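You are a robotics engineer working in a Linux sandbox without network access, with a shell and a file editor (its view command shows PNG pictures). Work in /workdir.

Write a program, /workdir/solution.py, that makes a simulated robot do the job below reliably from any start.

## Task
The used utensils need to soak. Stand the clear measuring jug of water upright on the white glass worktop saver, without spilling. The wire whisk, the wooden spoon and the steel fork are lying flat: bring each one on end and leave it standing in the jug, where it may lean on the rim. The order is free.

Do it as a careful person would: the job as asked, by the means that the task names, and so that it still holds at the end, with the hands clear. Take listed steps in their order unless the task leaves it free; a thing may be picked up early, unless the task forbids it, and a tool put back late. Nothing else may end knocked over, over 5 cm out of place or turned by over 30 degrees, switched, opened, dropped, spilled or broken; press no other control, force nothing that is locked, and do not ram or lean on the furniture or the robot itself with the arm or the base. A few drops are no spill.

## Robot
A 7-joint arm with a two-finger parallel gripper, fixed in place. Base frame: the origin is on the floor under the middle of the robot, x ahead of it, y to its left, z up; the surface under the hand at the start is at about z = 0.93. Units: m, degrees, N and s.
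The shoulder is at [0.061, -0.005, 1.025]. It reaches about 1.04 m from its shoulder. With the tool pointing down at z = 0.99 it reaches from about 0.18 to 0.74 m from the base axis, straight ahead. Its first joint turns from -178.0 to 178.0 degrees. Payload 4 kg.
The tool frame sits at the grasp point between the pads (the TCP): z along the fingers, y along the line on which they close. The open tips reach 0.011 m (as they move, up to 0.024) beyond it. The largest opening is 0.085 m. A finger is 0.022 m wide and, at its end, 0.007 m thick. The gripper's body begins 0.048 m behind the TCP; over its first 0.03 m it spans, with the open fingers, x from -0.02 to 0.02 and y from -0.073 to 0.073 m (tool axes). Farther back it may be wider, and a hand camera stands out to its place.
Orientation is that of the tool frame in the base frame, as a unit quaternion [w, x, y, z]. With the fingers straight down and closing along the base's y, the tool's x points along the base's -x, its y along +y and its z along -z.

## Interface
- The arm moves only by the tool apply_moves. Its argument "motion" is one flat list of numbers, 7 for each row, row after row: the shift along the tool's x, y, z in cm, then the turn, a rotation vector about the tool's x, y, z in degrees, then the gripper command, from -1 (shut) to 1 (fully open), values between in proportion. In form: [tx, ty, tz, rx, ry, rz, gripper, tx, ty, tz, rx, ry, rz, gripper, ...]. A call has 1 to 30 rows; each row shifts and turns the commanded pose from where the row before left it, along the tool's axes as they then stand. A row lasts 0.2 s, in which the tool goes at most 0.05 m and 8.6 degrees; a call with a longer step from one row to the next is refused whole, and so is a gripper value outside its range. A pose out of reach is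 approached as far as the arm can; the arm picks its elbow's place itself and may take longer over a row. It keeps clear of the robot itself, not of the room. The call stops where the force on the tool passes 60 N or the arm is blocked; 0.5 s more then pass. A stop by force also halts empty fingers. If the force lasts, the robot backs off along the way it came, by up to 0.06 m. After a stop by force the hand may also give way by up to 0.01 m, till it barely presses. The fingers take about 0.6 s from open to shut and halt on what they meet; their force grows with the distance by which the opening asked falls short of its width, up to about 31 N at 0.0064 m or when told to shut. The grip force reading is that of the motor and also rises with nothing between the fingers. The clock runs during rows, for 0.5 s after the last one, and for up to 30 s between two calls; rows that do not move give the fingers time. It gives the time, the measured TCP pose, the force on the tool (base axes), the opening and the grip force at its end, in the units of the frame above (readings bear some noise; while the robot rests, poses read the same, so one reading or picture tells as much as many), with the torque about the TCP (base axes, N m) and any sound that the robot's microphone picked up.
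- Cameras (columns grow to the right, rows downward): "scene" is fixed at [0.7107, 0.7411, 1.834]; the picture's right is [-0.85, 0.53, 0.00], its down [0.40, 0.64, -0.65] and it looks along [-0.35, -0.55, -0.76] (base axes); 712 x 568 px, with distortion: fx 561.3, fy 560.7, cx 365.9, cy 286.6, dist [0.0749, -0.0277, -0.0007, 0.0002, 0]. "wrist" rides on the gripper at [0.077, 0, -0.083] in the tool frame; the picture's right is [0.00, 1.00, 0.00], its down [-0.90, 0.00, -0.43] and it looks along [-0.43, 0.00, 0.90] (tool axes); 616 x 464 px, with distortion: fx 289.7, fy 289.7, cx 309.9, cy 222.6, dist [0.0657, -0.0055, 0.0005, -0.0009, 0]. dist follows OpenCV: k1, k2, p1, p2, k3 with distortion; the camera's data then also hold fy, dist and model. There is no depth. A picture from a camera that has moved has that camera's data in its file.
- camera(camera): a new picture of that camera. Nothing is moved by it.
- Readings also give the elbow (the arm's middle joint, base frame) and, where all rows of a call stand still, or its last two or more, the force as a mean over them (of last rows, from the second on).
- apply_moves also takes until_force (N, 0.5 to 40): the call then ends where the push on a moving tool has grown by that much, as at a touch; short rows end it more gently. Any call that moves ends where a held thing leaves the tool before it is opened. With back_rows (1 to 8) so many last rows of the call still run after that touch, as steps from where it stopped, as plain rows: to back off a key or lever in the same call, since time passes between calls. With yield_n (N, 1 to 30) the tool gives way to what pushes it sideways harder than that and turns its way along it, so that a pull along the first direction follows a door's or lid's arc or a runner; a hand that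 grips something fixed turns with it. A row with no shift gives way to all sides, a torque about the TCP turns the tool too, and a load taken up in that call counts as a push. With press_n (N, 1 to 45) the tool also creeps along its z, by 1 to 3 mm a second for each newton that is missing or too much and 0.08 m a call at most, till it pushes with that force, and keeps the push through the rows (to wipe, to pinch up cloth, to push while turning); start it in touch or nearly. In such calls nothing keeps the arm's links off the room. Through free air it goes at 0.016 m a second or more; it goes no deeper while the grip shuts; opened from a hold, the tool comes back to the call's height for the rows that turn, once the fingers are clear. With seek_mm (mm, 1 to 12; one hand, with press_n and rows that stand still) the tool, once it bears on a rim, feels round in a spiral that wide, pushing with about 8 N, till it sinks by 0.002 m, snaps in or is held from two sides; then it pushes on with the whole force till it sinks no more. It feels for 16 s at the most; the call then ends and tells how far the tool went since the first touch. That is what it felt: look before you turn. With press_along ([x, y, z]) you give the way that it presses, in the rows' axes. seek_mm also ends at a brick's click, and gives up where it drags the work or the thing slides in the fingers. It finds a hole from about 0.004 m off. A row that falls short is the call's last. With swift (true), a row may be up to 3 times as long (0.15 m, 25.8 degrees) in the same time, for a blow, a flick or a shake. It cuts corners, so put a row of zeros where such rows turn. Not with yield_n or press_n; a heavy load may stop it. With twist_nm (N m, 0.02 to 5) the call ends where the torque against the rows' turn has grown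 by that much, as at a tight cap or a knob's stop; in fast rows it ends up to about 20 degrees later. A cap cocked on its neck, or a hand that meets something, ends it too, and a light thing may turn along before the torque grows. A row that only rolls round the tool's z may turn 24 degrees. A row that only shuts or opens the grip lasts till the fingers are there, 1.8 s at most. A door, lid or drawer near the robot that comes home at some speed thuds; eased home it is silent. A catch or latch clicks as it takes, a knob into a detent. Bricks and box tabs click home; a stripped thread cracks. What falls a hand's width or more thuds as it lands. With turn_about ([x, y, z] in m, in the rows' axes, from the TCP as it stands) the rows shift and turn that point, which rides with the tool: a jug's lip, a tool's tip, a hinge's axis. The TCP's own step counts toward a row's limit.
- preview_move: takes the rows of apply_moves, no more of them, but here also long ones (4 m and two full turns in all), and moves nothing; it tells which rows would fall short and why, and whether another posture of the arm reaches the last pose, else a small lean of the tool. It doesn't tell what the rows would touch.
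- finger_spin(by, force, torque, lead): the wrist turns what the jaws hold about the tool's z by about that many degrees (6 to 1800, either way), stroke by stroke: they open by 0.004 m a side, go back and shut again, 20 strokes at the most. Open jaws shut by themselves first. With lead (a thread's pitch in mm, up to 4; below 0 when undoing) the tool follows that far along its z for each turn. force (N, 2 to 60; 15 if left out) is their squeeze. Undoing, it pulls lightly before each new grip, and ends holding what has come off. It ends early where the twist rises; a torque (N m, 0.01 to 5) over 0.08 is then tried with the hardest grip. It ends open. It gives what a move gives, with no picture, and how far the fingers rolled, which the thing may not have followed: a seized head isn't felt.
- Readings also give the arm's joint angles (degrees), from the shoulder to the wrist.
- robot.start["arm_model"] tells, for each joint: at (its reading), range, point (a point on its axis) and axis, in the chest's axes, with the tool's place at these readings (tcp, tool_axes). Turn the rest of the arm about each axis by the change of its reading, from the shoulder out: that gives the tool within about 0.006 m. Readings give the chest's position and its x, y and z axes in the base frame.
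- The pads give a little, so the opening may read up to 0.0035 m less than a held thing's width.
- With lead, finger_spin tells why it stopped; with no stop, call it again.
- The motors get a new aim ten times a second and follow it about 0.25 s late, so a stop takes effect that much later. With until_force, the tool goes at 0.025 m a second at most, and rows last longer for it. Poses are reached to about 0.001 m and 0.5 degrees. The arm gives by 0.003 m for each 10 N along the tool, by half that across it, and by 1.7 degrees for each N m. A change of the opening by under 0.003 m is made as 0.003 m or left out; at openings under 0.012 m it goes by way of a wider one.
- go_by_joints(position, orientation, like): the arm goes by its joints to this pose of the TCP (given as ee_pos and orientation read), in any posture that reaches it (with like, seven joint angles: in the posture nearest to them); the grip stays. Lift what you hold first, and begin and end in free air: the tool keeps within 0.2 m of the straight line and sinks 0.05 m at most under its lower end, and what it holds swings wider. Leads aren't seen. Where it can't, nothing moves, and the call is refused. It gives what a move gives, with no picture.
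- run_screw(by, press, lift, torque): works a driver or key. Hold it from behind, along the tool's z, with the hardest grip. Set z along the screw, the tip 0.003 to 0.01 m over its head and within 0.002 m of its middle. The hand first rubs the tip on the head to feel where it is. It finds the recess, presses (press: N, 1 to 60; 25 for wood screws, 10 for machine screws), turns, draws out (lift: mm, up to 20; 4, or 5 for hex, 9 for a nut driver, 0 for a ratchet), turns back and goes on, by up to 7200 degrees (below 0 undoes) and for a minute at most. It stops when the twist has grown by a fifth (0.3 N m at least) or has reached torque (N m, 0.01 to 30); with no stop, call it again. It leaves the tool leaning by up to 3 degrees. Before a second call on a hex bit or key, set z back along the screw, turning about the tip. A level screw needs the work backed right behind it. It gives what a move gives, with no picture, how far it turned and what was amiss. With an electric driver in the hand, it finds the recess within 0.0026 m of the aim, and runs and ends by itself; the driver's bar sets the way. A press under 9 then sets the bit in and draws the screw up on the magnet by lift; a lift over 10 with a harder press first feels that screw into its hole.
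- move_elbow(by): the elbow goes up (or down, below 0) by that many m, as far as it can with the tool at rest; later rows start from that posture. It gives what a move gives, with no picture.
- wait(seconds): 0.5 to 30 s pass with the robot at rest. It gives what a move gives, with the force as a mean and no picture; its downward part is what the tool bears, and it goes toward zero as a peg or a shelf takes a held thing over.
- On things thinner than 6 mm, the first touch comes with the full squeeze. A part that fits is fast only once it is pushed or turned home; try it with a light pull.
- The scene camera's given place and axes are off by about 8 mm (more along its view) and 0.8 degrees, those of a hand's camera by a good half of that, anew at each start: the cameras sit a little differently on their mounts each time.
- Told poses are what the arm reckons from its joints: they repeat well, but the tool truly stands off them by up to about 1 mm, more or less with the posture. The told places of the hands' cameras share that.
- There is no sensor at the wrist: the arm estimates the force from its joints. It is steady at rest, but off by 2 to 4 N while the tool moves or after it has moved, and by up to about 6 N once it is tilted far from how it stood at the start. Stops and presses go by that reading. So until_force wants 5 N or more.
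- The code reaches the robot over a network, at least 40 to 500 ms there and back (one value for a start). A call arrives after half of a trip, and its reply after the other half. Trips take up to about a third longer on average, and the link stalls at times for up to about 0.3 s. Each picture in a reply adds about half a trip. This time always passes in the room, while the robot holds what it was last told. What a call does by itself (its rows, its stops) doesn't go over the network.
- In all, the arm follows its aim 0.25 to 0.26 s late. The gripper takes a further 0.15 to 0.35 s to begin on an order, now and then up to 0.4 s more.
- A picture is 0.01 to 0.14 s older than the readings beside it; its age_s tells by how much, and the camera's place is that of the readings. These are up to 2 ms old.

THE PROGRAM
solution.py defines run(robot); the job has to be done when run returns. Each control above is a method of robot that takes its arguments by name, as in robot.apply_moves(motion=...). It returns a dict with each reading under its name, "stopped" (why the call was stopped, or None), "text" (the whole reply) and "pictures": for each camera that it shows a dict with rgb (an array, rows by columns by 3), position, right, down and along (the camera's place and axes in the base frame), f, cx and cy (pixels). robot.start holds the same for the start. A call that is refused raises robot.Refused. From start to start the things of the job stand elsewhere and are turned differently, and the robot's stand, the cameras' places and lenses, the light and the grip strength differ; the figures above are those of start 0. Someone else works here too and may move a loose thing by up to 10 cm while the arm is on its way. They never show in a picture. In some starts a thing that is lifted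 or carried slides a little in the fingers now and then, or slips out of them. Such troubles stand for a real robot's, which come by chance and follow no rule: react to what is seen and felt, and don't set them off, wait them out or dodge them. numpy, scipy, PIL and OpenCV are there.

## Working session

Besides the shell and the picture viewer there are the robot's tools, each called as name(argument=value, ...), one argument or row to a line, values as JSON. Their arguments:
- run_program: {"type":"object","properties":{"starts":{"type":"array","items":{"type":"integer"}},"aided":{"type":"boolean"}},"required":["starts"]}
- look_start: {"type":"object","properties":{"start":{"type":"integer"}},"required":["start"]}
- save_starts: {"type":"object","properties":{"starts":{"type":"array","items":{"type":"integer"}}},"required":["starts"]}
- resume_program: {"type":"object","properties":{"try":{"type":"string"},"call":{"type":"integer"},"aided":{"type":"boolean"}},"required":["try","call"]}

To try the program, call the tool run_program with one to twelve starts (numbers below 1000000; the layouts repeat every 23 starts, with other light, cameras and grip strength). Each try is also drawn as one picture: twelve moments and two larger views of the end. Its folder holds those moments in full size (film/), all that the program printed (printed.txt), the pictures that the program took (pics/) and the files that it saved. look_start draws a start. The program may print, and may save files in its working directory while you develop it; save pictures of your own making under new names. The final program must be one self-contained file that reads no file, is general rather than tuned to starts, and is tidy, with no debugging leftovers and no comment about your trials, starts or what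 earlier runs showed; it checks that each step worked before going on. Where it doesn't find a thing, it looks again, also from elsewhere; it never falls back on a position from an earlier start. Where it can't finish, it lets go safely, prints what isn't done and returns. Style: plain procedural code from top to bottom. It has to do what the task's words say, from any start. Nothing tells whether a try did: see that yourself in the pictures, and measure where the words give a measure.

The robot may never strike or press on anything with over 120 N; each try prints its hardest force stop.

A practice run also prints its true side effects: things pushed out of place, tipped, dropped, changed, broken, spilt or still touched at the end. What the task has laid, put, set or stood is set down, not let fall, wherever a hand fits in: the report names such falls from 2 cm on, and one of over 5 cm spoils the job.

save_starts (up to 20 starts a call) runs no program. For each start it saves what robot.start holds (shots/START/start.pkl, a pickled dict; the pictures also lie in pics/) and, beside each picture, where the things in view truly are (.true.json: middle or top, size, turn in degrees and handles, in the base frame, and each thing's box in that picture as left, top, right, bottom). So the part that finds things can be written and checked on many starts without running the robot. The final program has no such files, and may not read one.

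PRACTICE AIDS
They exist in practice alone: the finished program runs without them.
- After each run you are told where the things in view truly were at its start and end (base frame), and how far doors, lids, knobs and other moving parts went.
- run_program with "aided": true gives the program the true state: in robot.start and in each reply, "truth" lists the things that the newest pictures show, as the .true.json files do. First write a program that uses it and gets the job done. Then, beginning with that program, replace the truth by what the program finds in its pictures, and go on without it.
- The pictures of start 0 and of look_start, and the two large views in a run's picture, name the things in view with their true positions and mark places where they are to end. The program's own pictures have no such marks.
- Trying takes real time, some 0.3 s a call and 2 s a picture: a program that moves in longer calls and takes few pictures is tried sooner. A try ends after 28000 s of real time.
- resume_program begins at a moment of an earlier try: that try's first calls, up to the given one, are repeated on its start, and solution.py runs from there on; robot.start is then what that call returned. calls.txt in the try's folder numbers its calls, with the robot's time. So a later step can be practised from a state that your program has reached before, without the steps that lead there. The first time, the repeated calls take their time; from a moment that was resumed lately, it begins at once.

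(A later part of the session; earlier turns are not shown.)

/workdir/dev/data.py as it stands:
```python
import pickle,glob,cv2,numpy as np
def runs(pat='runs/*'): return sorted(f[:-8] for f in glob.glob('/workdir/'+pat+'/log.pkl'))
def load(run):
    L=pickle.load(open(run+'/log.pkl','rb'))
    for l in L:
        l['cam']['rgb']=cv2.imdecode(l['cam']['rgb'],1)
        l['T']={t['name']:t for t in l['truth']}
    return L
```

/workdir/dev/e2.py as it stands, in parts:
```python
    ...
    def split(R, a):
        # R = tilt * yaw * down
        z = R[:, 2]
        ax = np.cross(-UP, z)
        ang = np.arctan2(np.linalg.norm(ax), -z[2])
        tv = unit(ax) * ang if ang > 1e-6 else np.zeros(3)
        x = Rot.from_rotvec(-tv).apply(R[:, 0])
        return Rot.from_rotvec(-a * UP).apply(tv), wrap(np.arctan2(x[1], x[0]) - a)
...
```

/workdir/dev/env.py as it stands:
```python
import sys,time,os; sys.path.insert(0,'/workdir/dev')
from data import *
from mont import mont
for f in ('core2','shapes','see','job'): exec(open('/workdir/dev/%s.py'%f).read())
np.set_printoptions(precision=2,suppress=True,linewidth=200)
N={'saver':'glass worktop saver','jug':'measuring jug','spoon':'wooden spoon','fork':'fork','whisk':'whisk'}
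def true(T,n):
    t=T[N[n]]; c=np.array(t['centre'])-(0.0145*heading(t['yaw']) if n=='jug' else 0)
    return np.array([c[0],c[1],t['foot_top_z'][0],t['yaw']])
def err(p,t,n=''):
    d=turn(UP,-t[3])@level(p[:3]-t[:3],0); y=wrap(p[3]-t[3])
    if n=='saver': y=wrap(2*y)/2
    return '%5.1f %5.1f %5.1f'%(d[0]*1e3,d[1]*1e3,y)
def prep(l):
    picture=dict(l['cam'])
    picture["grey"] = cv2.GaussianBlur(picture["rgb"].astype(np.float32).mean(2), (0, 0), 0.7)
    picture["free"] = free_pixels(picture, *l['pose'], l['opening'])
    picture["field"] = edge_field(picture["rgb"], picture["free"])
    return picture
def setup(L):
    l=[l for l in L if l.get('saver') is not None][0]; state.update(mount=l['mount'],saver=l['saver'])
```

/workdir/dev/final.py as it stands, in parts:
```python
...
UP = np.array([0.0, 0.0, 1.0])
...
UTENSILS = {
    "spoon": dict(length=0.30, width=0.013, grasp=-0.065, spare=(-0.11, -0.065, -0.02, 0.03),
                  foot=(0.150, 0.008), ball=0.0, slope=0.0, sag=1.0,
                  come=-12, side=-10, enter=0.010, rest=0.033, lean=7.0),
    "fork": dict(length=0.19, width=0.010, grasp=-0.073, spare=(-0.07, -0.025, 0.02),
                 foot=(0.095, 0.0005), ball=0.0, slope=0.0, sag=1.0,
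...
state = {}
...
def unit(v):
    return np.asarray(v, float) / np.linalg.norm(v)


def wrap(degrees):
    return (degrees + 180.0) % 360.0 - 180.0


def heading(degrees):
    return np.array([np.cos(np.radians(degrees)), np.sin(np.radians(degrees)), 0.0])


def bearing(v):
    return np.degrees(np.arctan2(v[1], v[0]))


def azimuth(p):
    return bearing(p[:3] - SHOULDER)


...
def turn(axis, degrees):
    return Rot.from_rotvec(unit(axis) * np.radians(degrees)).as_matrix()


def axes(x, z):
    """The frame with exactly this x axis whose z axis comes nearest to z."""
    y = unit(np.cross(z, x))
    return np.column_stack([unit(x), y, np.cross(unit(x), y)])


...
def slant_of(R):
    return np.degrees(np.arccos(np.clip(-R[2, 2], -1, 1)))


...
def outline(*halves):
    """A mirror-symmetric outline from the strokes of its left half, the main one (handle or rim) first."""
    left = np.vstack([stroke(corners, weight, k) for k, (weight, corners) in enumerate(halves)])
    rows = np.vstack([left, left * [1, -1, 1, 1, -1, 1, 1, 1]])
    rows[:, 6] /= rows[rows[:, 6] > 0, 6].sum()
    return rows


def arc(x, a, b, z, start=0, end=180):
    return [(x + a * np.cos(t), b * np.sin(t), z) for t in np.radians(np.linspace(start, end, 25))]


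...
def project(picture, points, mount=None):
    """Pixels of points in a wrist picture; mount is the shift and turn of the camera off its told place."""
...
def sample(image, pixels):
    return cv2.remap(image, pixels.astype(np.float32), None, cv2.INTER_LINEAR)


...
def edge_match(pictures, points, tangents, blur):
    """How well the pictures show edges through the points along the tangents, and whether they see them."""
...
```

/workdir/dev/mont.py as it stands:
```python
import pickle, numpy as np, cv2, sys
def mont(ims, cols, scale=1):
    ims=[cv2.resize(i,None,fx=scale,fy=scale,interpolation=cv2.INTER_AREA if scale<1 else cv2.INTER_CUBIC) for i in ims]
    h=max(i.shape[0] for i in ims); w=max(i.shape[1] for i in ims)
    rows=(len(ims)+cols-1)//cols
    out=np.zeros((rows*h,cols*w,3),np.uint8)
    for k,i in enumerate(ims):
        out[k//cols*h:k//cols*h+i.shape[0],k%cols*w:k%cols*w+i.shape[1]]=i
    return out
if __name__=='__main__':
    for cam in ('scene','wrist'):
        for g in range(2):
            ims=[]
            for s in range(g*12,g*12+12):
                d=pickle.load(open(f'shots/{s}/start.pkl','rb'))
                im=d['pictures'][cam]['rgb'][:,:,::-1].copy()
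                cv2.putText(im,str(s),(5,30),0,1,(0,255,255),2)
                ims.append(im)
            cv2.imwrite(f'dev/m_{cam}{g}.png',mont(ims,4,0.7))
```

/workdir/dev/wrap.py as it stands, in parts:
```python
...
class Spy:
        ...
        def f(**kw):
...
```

View /workdir/dev/a.png

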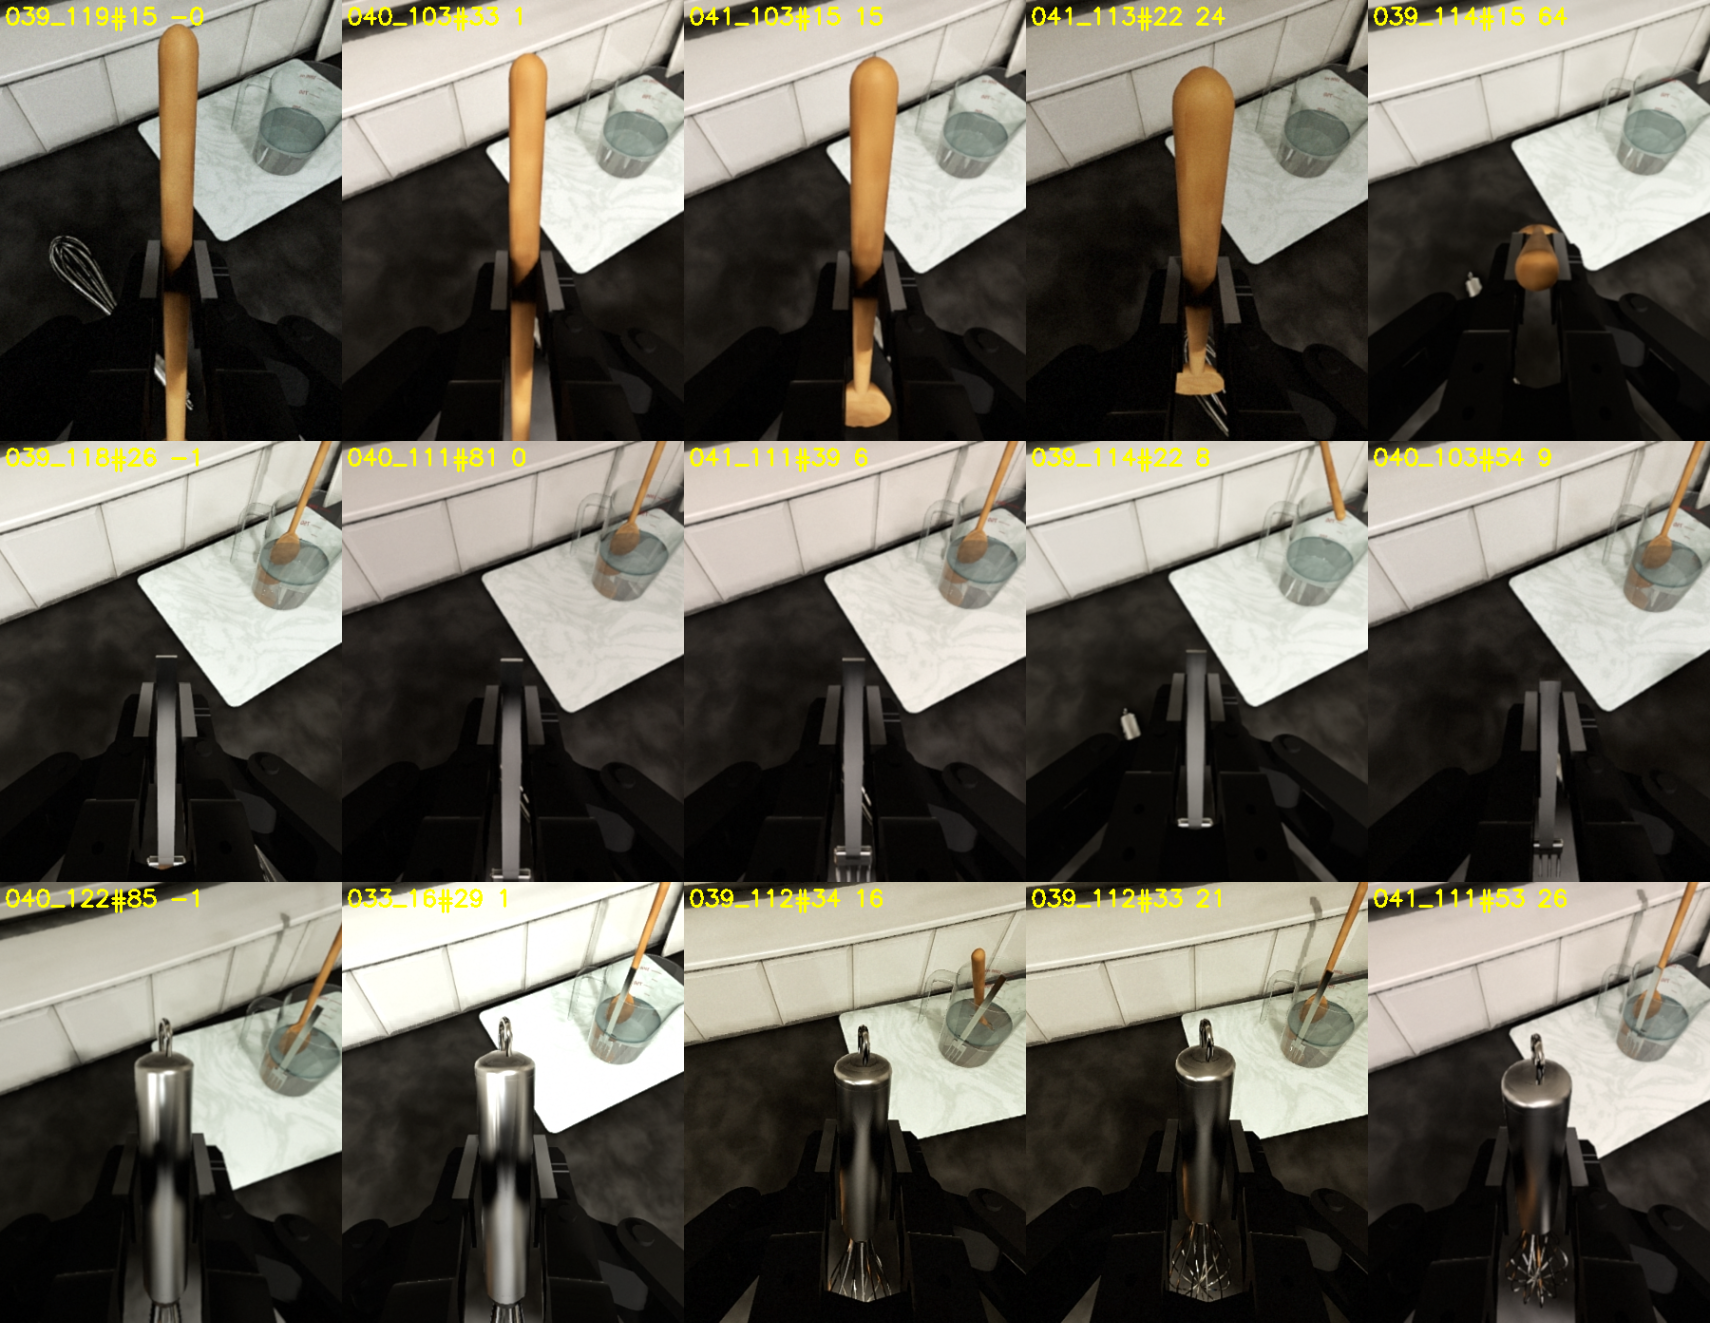

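```bash
cd /workdir && cat dev/t20.py; python3 - <<'E'
exec(open('/workdir/dev/env.py').read())
import pickle, collections
D=pickle.load(open('/workdir/dev/hand.pkl','rb'))
print(collections.Counter((x['name'],x['l']['tag'],round(slant_of(x['l']['pose'][1]))) for x in D))
for x in D:
    if abs(x['th'])>=5 or np.linalg.norm(x['dh'])>0.005: print(x['id'],x['name'],round(x['th']),(x['dc']*1e3).round(0),(x['dh']*1e3).round(0))
E
```

```text
exec(open('/workdir/dev/env.py').read())
import pickle
D=pickle.load(open('dev/hand.pkl','rb'))
def fit(name,picture,p,R,pts,tan,w,pivot):
    best=[]
    sl=np.arange(-0.005,0.032,0.001); lat=np.arange(-0.002,0.0021,0.0005)
    sh=np.array([[-s,y,0] for s in sl for y in lat])
    for th in range(-6,80,2):
        Q=R@turn([0,1,0],th)
        P=p+R@pivot+(pts-pivot+sh[:,None])@Q.T
        m,seen=edge_match([picture],P,tan@Q.T,0.0004)
        sc=np.tanh(1.2*m)@w; i=np.argmax(sc); best.append((sc[i],th,sh[i]))
    return best
ims=[]
for d in D:
    state.update(mount=d['mount'],saver=d['saver']); n=d['name']
    l=dict(d['l']); l['opening']+=0.010; picture=prep(l)
    rows=OUTLINES[n]; rows=rows[rows[:,6]>0]; p0,R0=d['grasp']
    (pts,),(tan,)=placed(rows,d['place'][None]); pts=(pts-p0)@R0; tan=tan@R0
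    pivot=np.array([0,0,0.018])
    B=fit(n,picture,*l['pose'],pts,tan,rows[:,6],pivot); b=max(B,key=lambda x:x[0])
    alt=max(x[0] for x in B if abs(x[1]-b[1])>10)
    d['res']=(n,d['id'],'true %.0f est %d slide %.0f lat %.1f sc %.2f alt %.2f'%(d['th'],b[1],-b[2][0]*1e3,b[2][1]*1e3,b[0],alt),b[1]-d['th'],b[0])
    if abs(b[1]-d['th'])>5 or d['th']>9:
        print(*d['res'][:3]); im=picture['rgb'][:,:,::-1].copy(); p,R=l['pose']
        for q in project(picture,p+R@pivot+(pts-pivot+b[2])@(R@turn([0,1,0],b[1])).T): cv2.circle(im,tuple(q.round().astype(int)),1,(0,255,0),-1)
        im=im[:,210:410].copy(); cv2.putText(im,d['id'],(5,20),0,.6,(0,255,255),2); ims.append(im)
for n in UTENSILS: print(n,np.sort([round(d['res'][3]) for d in D if d['name']==n]),np.sort([d['res'][4] for d in D if d['name']==n])[[0,1,2,-1]])
cv2.imwrite('dev/a.png',np.hstack(ims[:8]))
Counter({('spoon', 'stand_in_jug', 55): 53, ('whisk', 'stand_in_jug', 55): 50, ('fork', 'stand_in_jug', 55): 46, ('whisk', 'stand_in_jug', 54): 1})
033_17#37 whisk 1 [1. 8. 2.] [ 1. 10.  0.]
034_46#37 whisk 0 [-2.  3.  0.] [-1.  5.  1.]
039_112#19 spoon 7 [3. 0. 7.] [3. 0. 0.]
039_112#33 whisk 21 [ 2. -0. 39.] [1. 2. 9.]
039_112#34 whisk 16 [-3. -0. 31.] [-3.  3.  8.]
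039_112#35 whisk 10 [-16.   0.  18.] [-15.   2.   4.]
039_114#15 spoon 64 [27.  0. 82.] [-5. -1. 28.]
039_114#22 fork 8 [ 1.  0. 10.] [0. 0. 0.]
039_114#29 whisk 5 [-1. -0.  8.] [-0.  2.  1.]
039_116#15 spoon 10 [ 1. -1. 18.] [-0. -1.  8.]
039_116#26 fork 7 [-1. -0.  9.] [0. 0. 0.]
039_119#42 whisk 5 [-1. -5.  8.] [-1. -9.  1.]
040_103#26 spoon 4 [-5.  0.  5.] [-5.  0.  1.]
040_103#40 spoon 5 [-6.  0.  7.] [-6. -0.  2.]
040_103#54 fork 9 [-4. -0. 12.] [0. 0. 0.]
040_103#69 fork 6 [-2.  1.  8.] [0. 0. 0.]
040_111#115 whisk 7 [-1. -0. 12.] [-0.  0.  2.]
041_103#15 spoon 15 [ 2.  0. 17.] [1. 1. 0.]
041_103#22 spoon 24 [ 4.  0. 23.] [ 1. -1. -1.]
041_103#73 whisk 0 [-2. -5.  1.] [-1. -9.  0.]
041_111#15 spoon 12 [ 2.  0. 13.] [ 1. -0.  0.]
041_111#39 fork 6 [ 2. -0.  8.] [0. 0. 0.]
041_111#53 whisk 26 [ 4. -0. 40.] [1. 3. 4.]
041_113#15 spoon 15 [ 3. -0. 15.] [ 1. -1. -0.]
041_113#22 spoon 24 [ 5. -0. 24.] [ 1. -1. -0.]
041_113#43 whisk 10 [ 1. -0. 15.] [2. 2. 1.]
041_113#50 whisk 21 [ 2. -1. 31.] [2. 0. 2.]
041_122#15 spoon 11 [ 2. -1. 12.] [ 0. -0.  0.]
```

```bash
cd /workdir && cat > dev/t32.py <<'E'
exec(open('/workdir/dev/env.py').read())
import pickle
D=pickle.load(open('/workdir/dev/hand.pkl','rb'))
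def ring(x,r,a0,a1): return [(x,r*np.sin(t),r*np.cos(t)) for t in np.radians(np.linspace(a0,a1,13))]
H={"spoon":outline((6,[(-0.143,0.0065,0),(0.0,0.0055,0)]),(2,arc(-0.143,0.0065,0.0065,0,90,180))),
   "whisk":outline((4,[(-0.128,0.01,0),(-0.026,0.01,0)]),(1,ring(-0.130,0.009,90,180)),(1,ring(-0.129,0.0095,0,90)),(2,ring(-0.024,0.0095,0,90)),
        (1,[(-0.005,0.0,0.004),(0.02,0.0,0.009)]),(1,[(-0.01,0.004,0.004),(0.02,0.009,0.009)]),(-1,[(-0.05,0.003,0.009),(-0.027,0.003,0.009)])),
   "fork":outline((4,[(-0.095,0.005,-0.001),(0.041,0.005,0.004)]),(2,[(-0.095,0,-0.001),(-0.095,0.005,-0.001)]),(2,[(0.042,0.005,0.005),(0.042,0.012,0.005)]))}
Z={"spoon":0.008,"whisk":0.0135,"fork":0.006}
def fit(name,picture,p,R,base,ax):
    rows=H[name]; best=[]; pivot=np.array([0,0,0.014])
    sl=np.arange(-0.006,0.026,0.001); lat=np.arange(-0.002,0.0021,0.0005)
    sh=np.array([[-s,y,0] for s in sl for y in lat])
    F=axes(ax,[0,0,-1]); pts=base+rows[:,:3]@F.T; tan=rows[:,3:6]@F.T
    for th in range(-6,70,2):
        Q=R@turn([0,1,0],th)
        P=p+R@pivot+(pts-pivot+sh[:,None])@Q.T
        m,seen=edge_match([picture],P,tan@Q.T,0.0004)
        m=np.tanh(1.2*m); w=rows[:,6]
        sc=m@np.maximum(w,0)+np.maximum(m,0)@np.minimum(w,0); i=np.argmax(sc); best.append((sc[i],th,sh[i],P[i]))
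    return best
ims=[]
for d in D:
    state.update(mount=d['mount'],saver=d['saver']); n=d['name']; u=UTENSILS[n]
    l=dict(d['l']); l['opening']+=0.016; picture=prep(l)
    p0,R0=d['grasp']; ah=heading(d['place'][3]); ax=ah*np.cos(np.radians(u['slope']))+UP*np.sin(np.radians(u['slope']))
    base=d['place'][:3]+ah*u['grasp']+UP*Z[n]-ax*u['grasp']
    B=fit(n,picture,*l['pose'],R0.T@(base-p0),R0.T@ax); b=max(B,key=lambda x:x[0])
    alt=max(x[0] for x in B if abs(x[1]-b[1])>8)
    d['res']=(n,d['id'],'true %.0f est %d slide %.0f lat %.1f sc %.2f alt %.2f'%(d['th'],b[1],-b[2][0]*1e3,b[2][1]*1e3,b[0],alt),b[1]-d['th'],b[0])
    if abs(b[1]-d['th'])>4 or d['th']>9:
        print(*d['res'][:3])
    if n in sys.argv and (abs(b[1]-d['th'])>4 or d['th']>9 or len(ims)<2):
        im=picture['rgb'][:,:,::-1].copy(); im=(255*(im/255.)**0.6).astype(np.uint8); im=cv2.resize(im,None,fx=2,fy=2,interpolation=cv2.INTER_CUBIC)
        for q in project(picture,b[3]): cv2.circle(im,tuple((q*2+0.5).round().astype(int)),1,(0,255,0),-1)
        im=im[200 if n!='spoon' else 0:,500:740].copy(); cv2.putText(im,d['id']+' %d/%d'%(d['th'],b[1]),(5,20),0,.6,(0,255,255),2); ims.append(im)
for n in UTENSILS: print(n,np.sort([round(d['res'][3]) for d in D if d['name']==n]),np.sort([d['res'][4] for d in D if d['name']==n])[[0,1,2,-1]])
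if ims: cv2.imwrite('/workdir/dev/a.png',np.hstack(ims[:8]))
E
time python3 dev/t32.py whisk
```

```text
spoon 033_13#27 true 1 est -6 slide 0 lat 0.0 sc 0.84 alt 0.73
whisk 033_15#33 true 1 est 20 slide -2 lat 1.0 sc 0.42 alt 0.41
spoon 033_18#23 true 1 est -6 slide 0 lat 0.5 sc 0.86 alt 0.77
spoon 033_7#15 true 1 est -4 slide 0 lat 0.0 sc 0.76 alt 0.56
spoon 034_42#15 true 3 est -2 slide 0 lat 0.5 sc 0.83 alt 0.67
spoon 034_43#15 true 1 est -4 slide 0 lat 1.0 sc 0.77 alt 0.63
fork 034_43#26 true -0 est 4 slide 6 lat 1.5 sc 0.54 alt 0.39
spoon 034_45#15 true 0 est -4 slide 1 lat 2.0 sc 0.73 alt 0.62
fork 034_45#22 true -0 est 4 slide 0 lat 2.0 sc 0.74 alt 0.51
spoon 034_46#15 true 1 est -6 slide -1 lat 0.5 sc 0.87 alt 0.79
spoon 034_50#19 true 0 est -4 slide 0 lat 1.0 sc 0.78 alt 0.62
fork 034_50#26 true -0 est 6 slide 22 lat 1.5 sc 0.61 alt 0.51
spoon 034_58#15 true 1 est -6 slide -1 lat 0.5 sc 0.88 alt 0.73
spoon 034_60#15 true 0 est -6 slide 0 lat 1.5 sc 0.86 alt 0.74
spoon 034_67#15 true 1 est -4 slide 1 lat 1.0 sc 0.76 alt 0.62
spoon 038_101#19 true 0 est -4 slide 0 lat 0.5 sc 0.86 alt 0.61
whisk 038_101#37 true 0 est 8 slide -2 lat 0.0 sc 0.36 alt 0.35
spoon 038_109#15 true 0 est -4 slide -1 lat 1.0 sc 0.86 alt 0.71
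fork 038_109#22 true 0 est 10 slide -3 lat 1.0 sc 0.62 alt 0.54
spoon 039_112#19 true 7 est 2 slide -1 lat 0.5 sc 0.80 alt 0.59
fork 039_112#26 true -0 est 6 slide 16 lat 0.5 sc 0.69 alt 0.45
whisk 039_112#33 true 21 est 24 slide -6 lat -0.5 sc 0.42 alt 0.29
whisk 039_112#34 true 16 est 18 slide 1 lat -0.5 sc 0.51 alt 0.32
whisk 039_112#35 true 10 est 8 slide 16 lat -0.5 sc 0.42 alt 0.33
spoon 039_113#15 true 1 est -6 slide -2 lat 0.0 sc 0.80 alt 0.62
spoon 039_114#15 true 64 est 56 slide 25 lat 2.0 sc 0.53 alt 0.21
spoon 039_115#15 true 1 est -6 slide -2 lat 1.0 sc 0.86 alt 0.72
spoon 039_116#15 true 10 est -2 slide 0 lat -0.5 sc 0.73 alt 0.64
spoon 039_118#15 true 0 est -6 slide -1 lat 0.0 sc 0.85 alt 0.72
spoon 039_120#15 true 0 est -4 slide -1 lat 1.0 sc 0.86 alt 0.66
spoon 039_121#15 true 0 est -4 slide 0 lat 1.0 sc 0.80 alt 0.71
spoon 039_122#15 true 0 est -4 slide 0 lat 0.5 sc 0.83 alt 0.62
spoon 039_124#19 true 0 est -4 slide 1 lat 1.0 sc 0.84 alt 0.65
spoon 040_103#33 true 1 est -4 slide -2 lat 0.0 sc 0.73 alt 0.55
spoon 040_103#40 true 5 est 0 slide 6 lat 0.0 sc 0.78 alt 0.55
spoon 040_103#47 true 3 est -4 slide -2 lat 0.0 sc 0.71 alt 0.62
fork 040_103#54 true 9 est 10 slide 2 lat 0.0 sc 0.55 alt 0.43
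spoon 040_111#19 true 1 est -4 slide -1 lat 0.5 sc 0.82 alt 0.65
spoon 040_111#32 true 1 est -6 slide 0 lat 1.0 sc 0.84 alt 0.73
spoon 040_111#39 true 1 est -6 slide -3 lat 1.0 sc 0.84 alt 0.72
fork 040_111#60 true -0 est 4 slide -1 lat 1.0 sc 0.65 alt 0.53
whisk 040_111#88 true 5 est 12 slide 23 lat 1.0 sc 0.46 alt 0.39
whisk 040_111#95 true 3 est 10 slide 23 lat 0.5 sc 0.42 alt 0.38
whisk 040_111#102 true 2 est 10 slide 23 lat 0.5 sc 0.43 alt 0.40
spoon 040_122#15 true 0 est -6 slide 0 lat 0.5 sc 0.81 alt 0.70
spoon 040_122#22 true 0 est -4 slide 0 lat 0.5 sc 0.82 alt 0.62
spoon 040_122#29 true 0 est -6 slide -1 lat 0.0 sc 0.82 alt 0.65
spoon 040_122#43 true 1 est -4 slide 0 lat 0.0 sc 0.81 alt 0.60
spoon 041_103#15 true 15 est 14 slide 0 lat 0.0 sc 0.73 alt 0.58
spoon 041_103#22 true 24 est 20 slide 2 lat 0.0 sc 0.68 alt 0.49
spoon 041_103#29 true 0 est -4 slide -1 lat 0.0 sc 0.74 alt 0.56
spoon 041_111#15 true 12 est 10 slide 1 lat 1.0 sc 0.80 alt 0.66
whisk 041_111#46 true 3 est 10 slide 24 lat 1.0 sc 0.43 alt 0.40
whisk 041_111#53 true 26 est 24 slide -6 lat 1.0 sc 0.40 alt 0.25
spoon 041_113#15 true 15 est 10 slide 1 lat 0.5 sc 0.71 alt 0.58
spoon 041_113#22 true 24 est 20 slide 2 lat 0.5 sc 0.66 alt 0.48
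fork 041_113#36 true -0 est 4 slide -3 lat 0.0 sc 0.58 alt 0.48
whisk 041_113#43 true 10 est 10 slide 0 lat 0.0 sc 0.48 alt 0.31
whisk 041_113#50 true 21 est 20 slide -2 lat 0.5 sc 0.42 alt 0.25
spoon 041_122#15 true 11 est 4 slide 1 lat 0.0 sc 0.79 alt 0.64
spoon [-12  -8  -7  -7  -7  -7  -7  -7  -7  -7  -7  -7  -6  -6  -6  -6  -5  -5  -5  -5  -5  -5  -5  -5  -5  -5  -4  -4  -4  -4  -4  -4  -4  -4  -4  -4  -4  -4  -4  -4  -4  -4  -4  -3  -3  -2  -2  -2  -2
  -2  -2  -2  -1] [0.53 0.66 0.68 0.88]
fork [ 0  0  0  0  1  1  1  1  1  1  2  2  2  2  2  2  2  2  2  2  2  2  2  2  2  2  2  2  2  2  2  3  3  3  3  4  4  4  4  4  4  4  4  6  6 10] [0.42 0.49 0.54 0.83]
whisk [-3 -3 -3 -3 -3 -3 -2 -2 -2 -2 -2 -2 -2 -2 -2 -2 -2 -2 -2 -2 -2 -2 -2 -2 -2 -1 -1 -1 -1 -1 -1 -1 -1 -1 -1  0  0  0  0  0  0  0  1  2  3  7  7  7  8  8 19] [0.36 0.36 0.36 0.54]
real	0m19.960s
user	0m19.868s
sys	0m0.264s
```

View /workdir/dev/a.png

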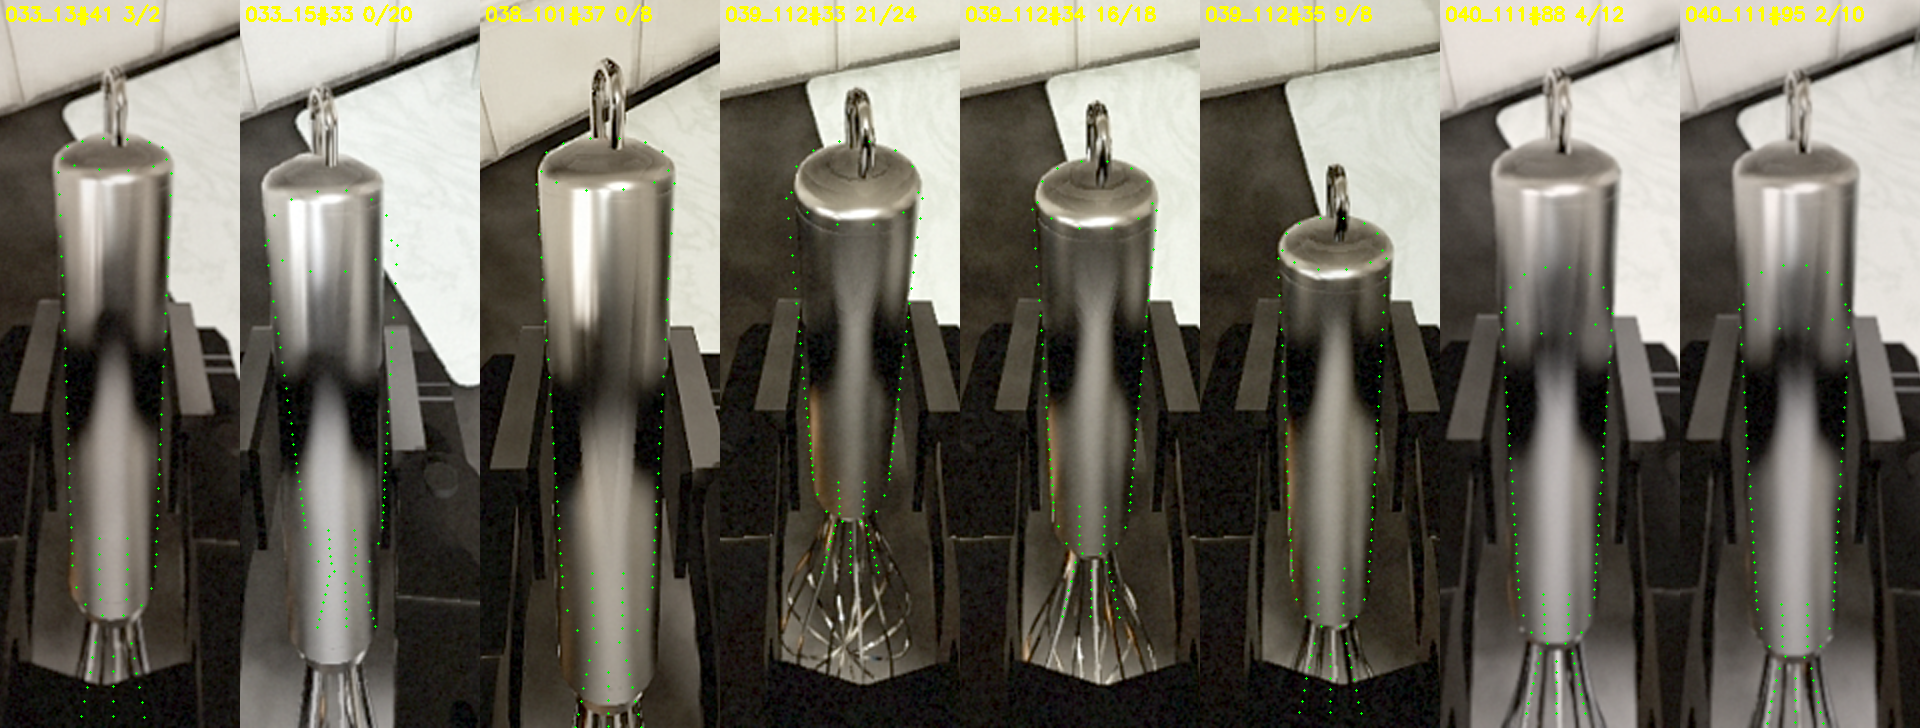

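```bash
cd /workdir && cat > dev/t33.py <<'E'
exec(open('/workdir/dev/env.py').read())
import pickle
D=pickle.load(open('/workdir/dev/hand.pkl','rb'))
def ring(x,r,a0,a1): return [(x,r*np.sin(t),r*np.cos(t)) for t in np.radians(np.linspace(a0,a1,13))]
def model(n,v):
    v=np.array(v)/1000
    if n=='whisk': return outline((2,[(-0.126,v[0],0),(-0.098,v[1],0)]),(2,[(-0.072,v[2],0),(-0.028,v[3],0)]),(1,ring(v[4],v[5],90,180)),(1,ring(v[6],v[7],0,90)),(2,ring(v[8],v[9],0,80)))
    if n=='spoon': return outline((4,[(-0.143,v[0],0),(-0.078,v[1],0)]),(2,[(-0.05,v[2],0),(0.0,v[3],0)]),(2,arc(v[4],v[5],v[6],0,90,180)))
    if n=='fork': return outline((3,[(-0.095,v[0],v[1]),(-0.03,v[2],v[3])]),(2,[(-0.03,v[2],v[3]),(0.035,v[4],v[5])]),(2,[(v[6],0,v[1]),(v[6],0.005,v[1])]),(2,[(v[7],0.005,v[8]),(v[7],0.012,v[8])]))
V={'whisk':[10,10,10,9.5,-130,9,-129,9.5,-24,9,13.5],'spoon':[6.5,6.2,6,5.5,-143,6.5,6.5,8],'fork':[5,-1,5,2,5,4,-95,42,5,6]}
n=sys.argv[1]; u=UTENSILS[n]; S=[]
for d in D:
    if d['name']!=n or d['th']>30 or np.linalg.norm(d['dh'][[0,2]])>0.004: continue
    state.update(mount=d['mount'],saver=d['saver']); l=dict(d['l']); l['opening']+=0.016; pic=prep(l)
    pic['fb']=cv2.GaussianBlur(pic['field'],(0,0),0.9); S.append((d,pic))
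def score(v):
    rows=model(n,v); out=[]
    sh=np.array([[s,y,0] for s in np.arange(-0.0015,0.0016,0.0005) for y in np.arange(-0.002,0.0021,0.0004)])
    for d,pic in S:
        state['mount']=d['mount']; p0,R0=d['grasp']; ah=heading(d['place'][3]); ax=ah*np.cos(np.radians(u['slope']))+UP*np.sin(np.radians(u['slope']))
        base=R0.T@(d['place'][:3]+ah*u['grasp']+UP*v[-1]/1000-ax*u['grasp']-p0); ax=R0.T@ax
        F=axes(ax,[0,0,-1]); pivot=np.array([0,0,0.014]); p,R=d['l']['pose']; Q=R@turn([0,1,0],d['th'])
        P=p+R@pivot+(base+rows[:,:3]@F.T-pivot+sh[:,None])@Q.T; T=rows[:,3:6]@F.T@Q.T
        px=project(pic,P); t=project(pic,P+T*0.001)-px; a=2*np.arctan2(t[...,1],t[...,0]); f=sample(pic['fb'],px)
        m=np.tanh(1.2*(f[...,0]*np.cos(a)+f[...,1]*np.sin(a))); i=np.argmax(m@rows[:,6])
        out.append([m[i]@rows[:,6]]+[np.average(m[i][rows[:,7]==k],weights=rows[rows[:,7]==k,6]) for k in range(int(rows[:,7].max())+1)]+[sh[i,0]*1e3])
    return np.mean(out,0)
v=np.array(V[n],float); b=score(v); print(len(S),b)
for step in (2,1,0.5,0.25,0.25):
    for k in range(len(v)):
        for sg in (1,-1):
            while True:
                w=v.copy(); w[k]+=sg*step; s=score(w)
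                if s[0]>b[0]+2e-4 and abs(w[k]-V[n][k])<6: v,b=w,s
                else: break
print(n,v,b)
E
for n in whisk spoon fork; do python3 dev/t33.py $n & done; wait
```

```text
49 [ 0.82  0.81  0.81  0.87 -0.58]
spoon [   6.25    6.2     6.5     6.   -143.      6.5     6.25    5.25] [ 0.87  0.89  0.76  0.92 -0.36]
48 [0.55 0.77 0.69 0.57 0.54 0.2  0.23]
whisk [  10.25    9.5    10.      8.75 -130.25   10.   -129.5     8.    -21.25    9.     13.5 ] [0.68 0.78 0.69 0.71 0.64 0.57 0.05]
46 [0.58 0.66 0.8  0.78 0.05 0.28]
fork [  4.25  -3.     4.5    5.5    5.    -1.5  -95.    38.5    2.     6.  ] [ 0.67  0.74  0.88  0.81  0.2  -0.51]
```

```bash
cd /workdir && python3 - <<'E'
import re
s=open('dev/t32.py').read()
a=s.index('H={'); b=s.index('def fit')
s=s[:a]+'''H={"spoon":outline((6,[(-0.143,0.0063,0),(0.0,0.006,0)]),(2,arc(-0.143,0.0065,0.0063,0,90,180))),
   "whisk":outline((4,[(-0.126,0.0102,0),(-0.06,0.0098,0),(-0.028,0.0088,0)]),(1,ring(-0.130,0.01,90,180)),(1,ring(-0.1295,0.008,0,90)),(2,ring(-0.0212,0.009,0,80))),
   "fork":outline((5,[(-0.095,0.0043,-0.003),(-0.03,0.0045,0.0055),(0.035,0.005,-0.0015)]),(2,[(-0.095,0,-0.003),(-0.095,0.005,-0.003)]),(1,[(0.042,0.005,0.0),(0.042,0.012,0.0)]))}
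Z={"spoon":0.0055,"whisk":0.0135,"fork":0.006}
'''+s[b:]
s=s.replace("np.minimum(w,0); i=","np.minimum(w,0)-3*np.abs(sh[:,0])-0.002*abs(th); i=")
open('dev/t32.py','w').write(s)
E
python3 dev/t32.py fork
```

```text
spoon 034_55#19 true 0 est -4 slide -1 lat 1.0 sc 0.77 alt 0.72
fork 038_109#22 true 0 est 8 slide 1 lat 1.0 sc 0.74 alt 0.61
whisk 039_112#33 true 21 est 26 slide -6 lat -1.0 sc 0.38 alt 0.36
whisk 039_112#34 true 16 est 18 slide 1 lat -0.5 sc 0.47 alt 0.42
whisk 039_112#35 true 10 est 10 slide 19 lat -1.0 sc 0.48 alt 0.39
spoon 039_114#15 true 64 est 64 slide 15 lat 0.5 sc 0.24 alt 0.15
spoon 039_116#15 true 10 est 0 slide 0 lat -0.5 sc 0.75 alt 0.63
fork 040_103#54 true 9 est 8 slide 4 lat 0.0 sc 0.62 alt 0.54
spoon 040_111#32 true 1 est -4 slide 0 lat 1.0 sc 0.83 alt 0.75
spoon 041_103#15 true 15 est 16 slide 0 lat 0.0 sc 0.70 alt 0.55
spoon 041_103#22 true 24 est 22 slide 2 lat 0.0 sc 0.58 alt 0.48
spoon 041_111#15 true 12 est 12 slide 1 lat 1.0 sc 0.75 alt 0.64
whisk 041_111#53 true 26 est 26 slide -2 lat 0.5 sc 0.44 alt 0.40
spoon 041_113#15 true 15 est 14 slide 1 lat 0.5 sc 0.67 alt 0.58
spoon 041_113#22 true 24 est 22 slide 2 lat 0.5 sc 0.62 alt 0.43
whisk 041_113#43 true 10 est 10 slide -2 lat 0.0 sc 0.55 alt 0.39
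whisk 041_113#50 true 21 est 20 slide -2 lat 0.5 sc 0.44 alt 0.41
spoon 041_122#15 true 11 est 6 slide 1 lat 0.0 sc 0.74 alt 0.62
spoon [-10  -5  -5  -4  -3  -3  -3  -3  -3  -3  -3  -3  -3  -2  -2  -2  -2  -2  -2  -2  -2  -2  -2  -2  -2  -2  -2  -2  -2  -1  -1  -1  -1  -1  -1  -1  -1  -1   0   0   0   0   0   0   0   0   0   0   1
   1   1   2   2] [0.24 0.58 0.62 0.87]
fork [-2 -2 -2 -2 -1 -1 -1 -1 -1 -1 -1 -1  0  0  0  0  0  0  0  0  0  0  0  0  0  0  0  0  0  0  0  0  0  0  0  0  0  0  1  1  2  2  2  2  2  8] [0.5  0.56 0.62 0.87]
whisk [-2 -2 -1 -1 -1 -1 -1 -1 -1 -1 -1 -1 -1 -1 -1 -1 -1  0  0  0  0  0  0  0  0  0  0  0  0  0  0  0  0  0  0  0  0  0  0  0  0  0  1  1  1  1  1  2  2  3  5] [0.38 0.44 0.44 0.73]
```

View /workdir/dev/a.png

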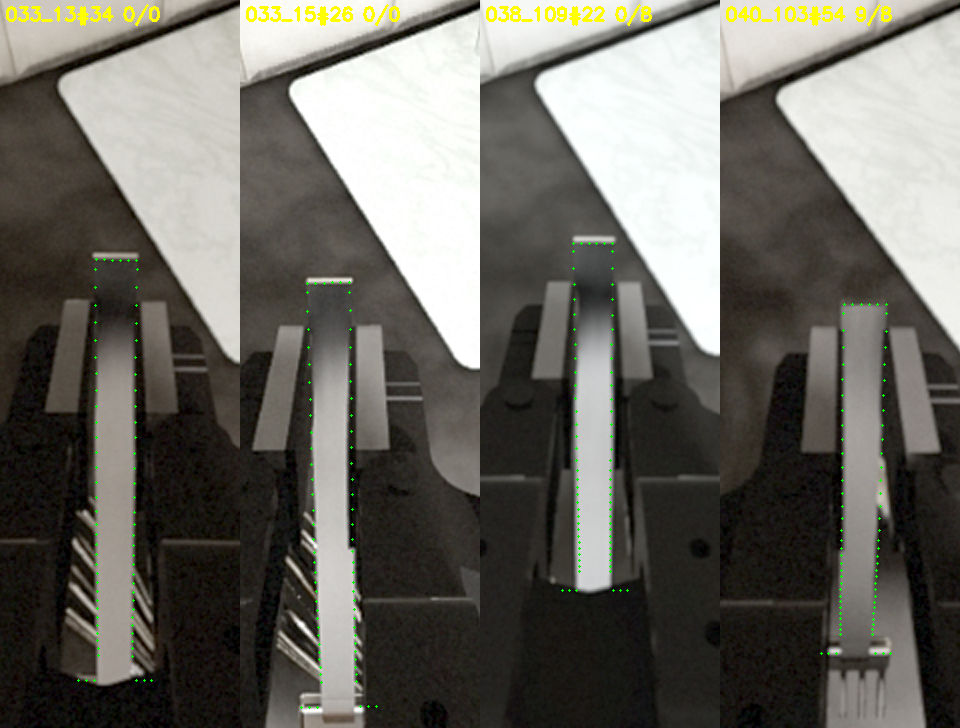

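```bash
cd /workdir && cat > dev/t34.py <<'E'
exec(open('/workdir/dev/env.py').read())
seen=set()
for run in runs('runs/0[34]*'):
    if run.split('/')[-1]<'033': continue
    L=pickle.load(open(run+'/log.pkl','rb'))
    for k,l in enumerate(L):
        if l['tag'] in ('let_sink','hang_look') or k==len(L)-1:
            T={t['name']:t for t in l['truth']}
            if 'whisk' not in T or N['jug'] not in T: continue
            j=true(T,'jug'); t=T['whisk']; c=np.array(t['centre']); ax=unit(np.array(t['handles'][0])-c)
            d=bearing(ax); Q=turn(UP,-d); ball=Q@(c-ax*0.1-j[:3]); Lean=np.degrees(np.arccos(ax[2]))
            rim=ball+Q@ax*(0.145-ball[2])/ax[2]
            s='L%.0f d%.0f ball %s rim %.0f'%(Lean,wrap(d-azimuth(j)),(ball*1e3).round(0),rim[0]*1e3)
            if s not in seen: seen.add(s)
print('\n'.join(sorted(seen)))
E
python3 dev/t34.py
```

```text
L28 d60 ball [-11. -10.  37.] rim 47
L28 d62 ball [-11.  -9.  37.] rim 47
L28 d62 ball [-11. -11.  37.] rim 47
L29 d63 ball [-12. -11.  37.] rim 47
L29 d75 ball [-14. -11.  38.] rim 45
L30 d61 ball [-17.  13.  41.] rim 44
L31 d63 ball [-12. -11.  44.] rim 48
L32 d42 ball [-23.  12.  44.] rim 42
L32 d43 ball [-21.  10.  43.] rim 43
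L32 d44 ball [-21.  11.  43.] rim 42
L32 d44 ball [-22.  12.  43.] rim 42
L32 d45 ball [-22.  11.  43.] rim 42
L32 d45 ball [-22.  12.  44.] rim 42
L32 d46 ball [-20.  10.  42.] rim 43
L32 d48 ball [-20.  12.  42.] rim 44
L32 d48 ball [-21.  10.  42.] rim 43
L33 d35 ball [-25.  13.  45.] rim 40
L33 d43 ball [-22.  11.  44.] rim 43
L33 d43 ball [-22.  13.  44.] rim 42
L33 d43 ball [-23.  11.  44.] rim 42
L33 d43 ball [-23.  12.  44.] rim 42
L33 d43 ball [-24.  11.  44.] rim 41
L33 d43 ball [-24.  11.  44.] rim 42
L33 d44 ball [-22.   9.  44.] rim 42
L33 d44 ball [-22.  11.  44.] rim 42
L33 d44 ball [-22.  12.  44.] rim 43
L33 d44 ball [-23.  10.  44.] rim 42
L33 d44 ball [-23.  11.  44.] rim 42
L33 d44 ball [-23.  12.  44.] rim 42
L33 d45 ball [-23.  11.  44.] rim 42
L33 d45 ball [-23.  12.  44.] rim 42
L33 d45 ball [-23.  13.  44.] rim 42
L34 d48 ball [-20.   3.  76.] rim 27
L34 d61 ball [-26. -10.  46.] rim 40
L35 d23 ball [-28.   7.  48.] rim 40
L35 d23 ball [-29.   7.  48.] rim 39
L36 d56 ball [-31.  -7.  49.] rim 38
L37 d95 ball [-9. 26. 80.] rim 41
L44 d45 ball [-26.   9.  80.] rim 37
L47 d44 ball [-28.   7.  90.] rim 31
L52 d30 ball [-29.   4. 102.] rim 25
L99 d-147 ball [  -1. -372.   36.] rim -669
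L99 d-147 ball [-167. -269.   47.] rim -768
L99 d-73 ball [-524.  -17.   45.] rim -1139
L99 d-78 ball [-509. -167.   36.] rim -1180
L99 d15 ball [-137.  260.   47.] rim -740
L99 d16 ball [-292.  313.   36.] rim -962
L99 d22 ball [-341.  311.   36.] rim -1012
```

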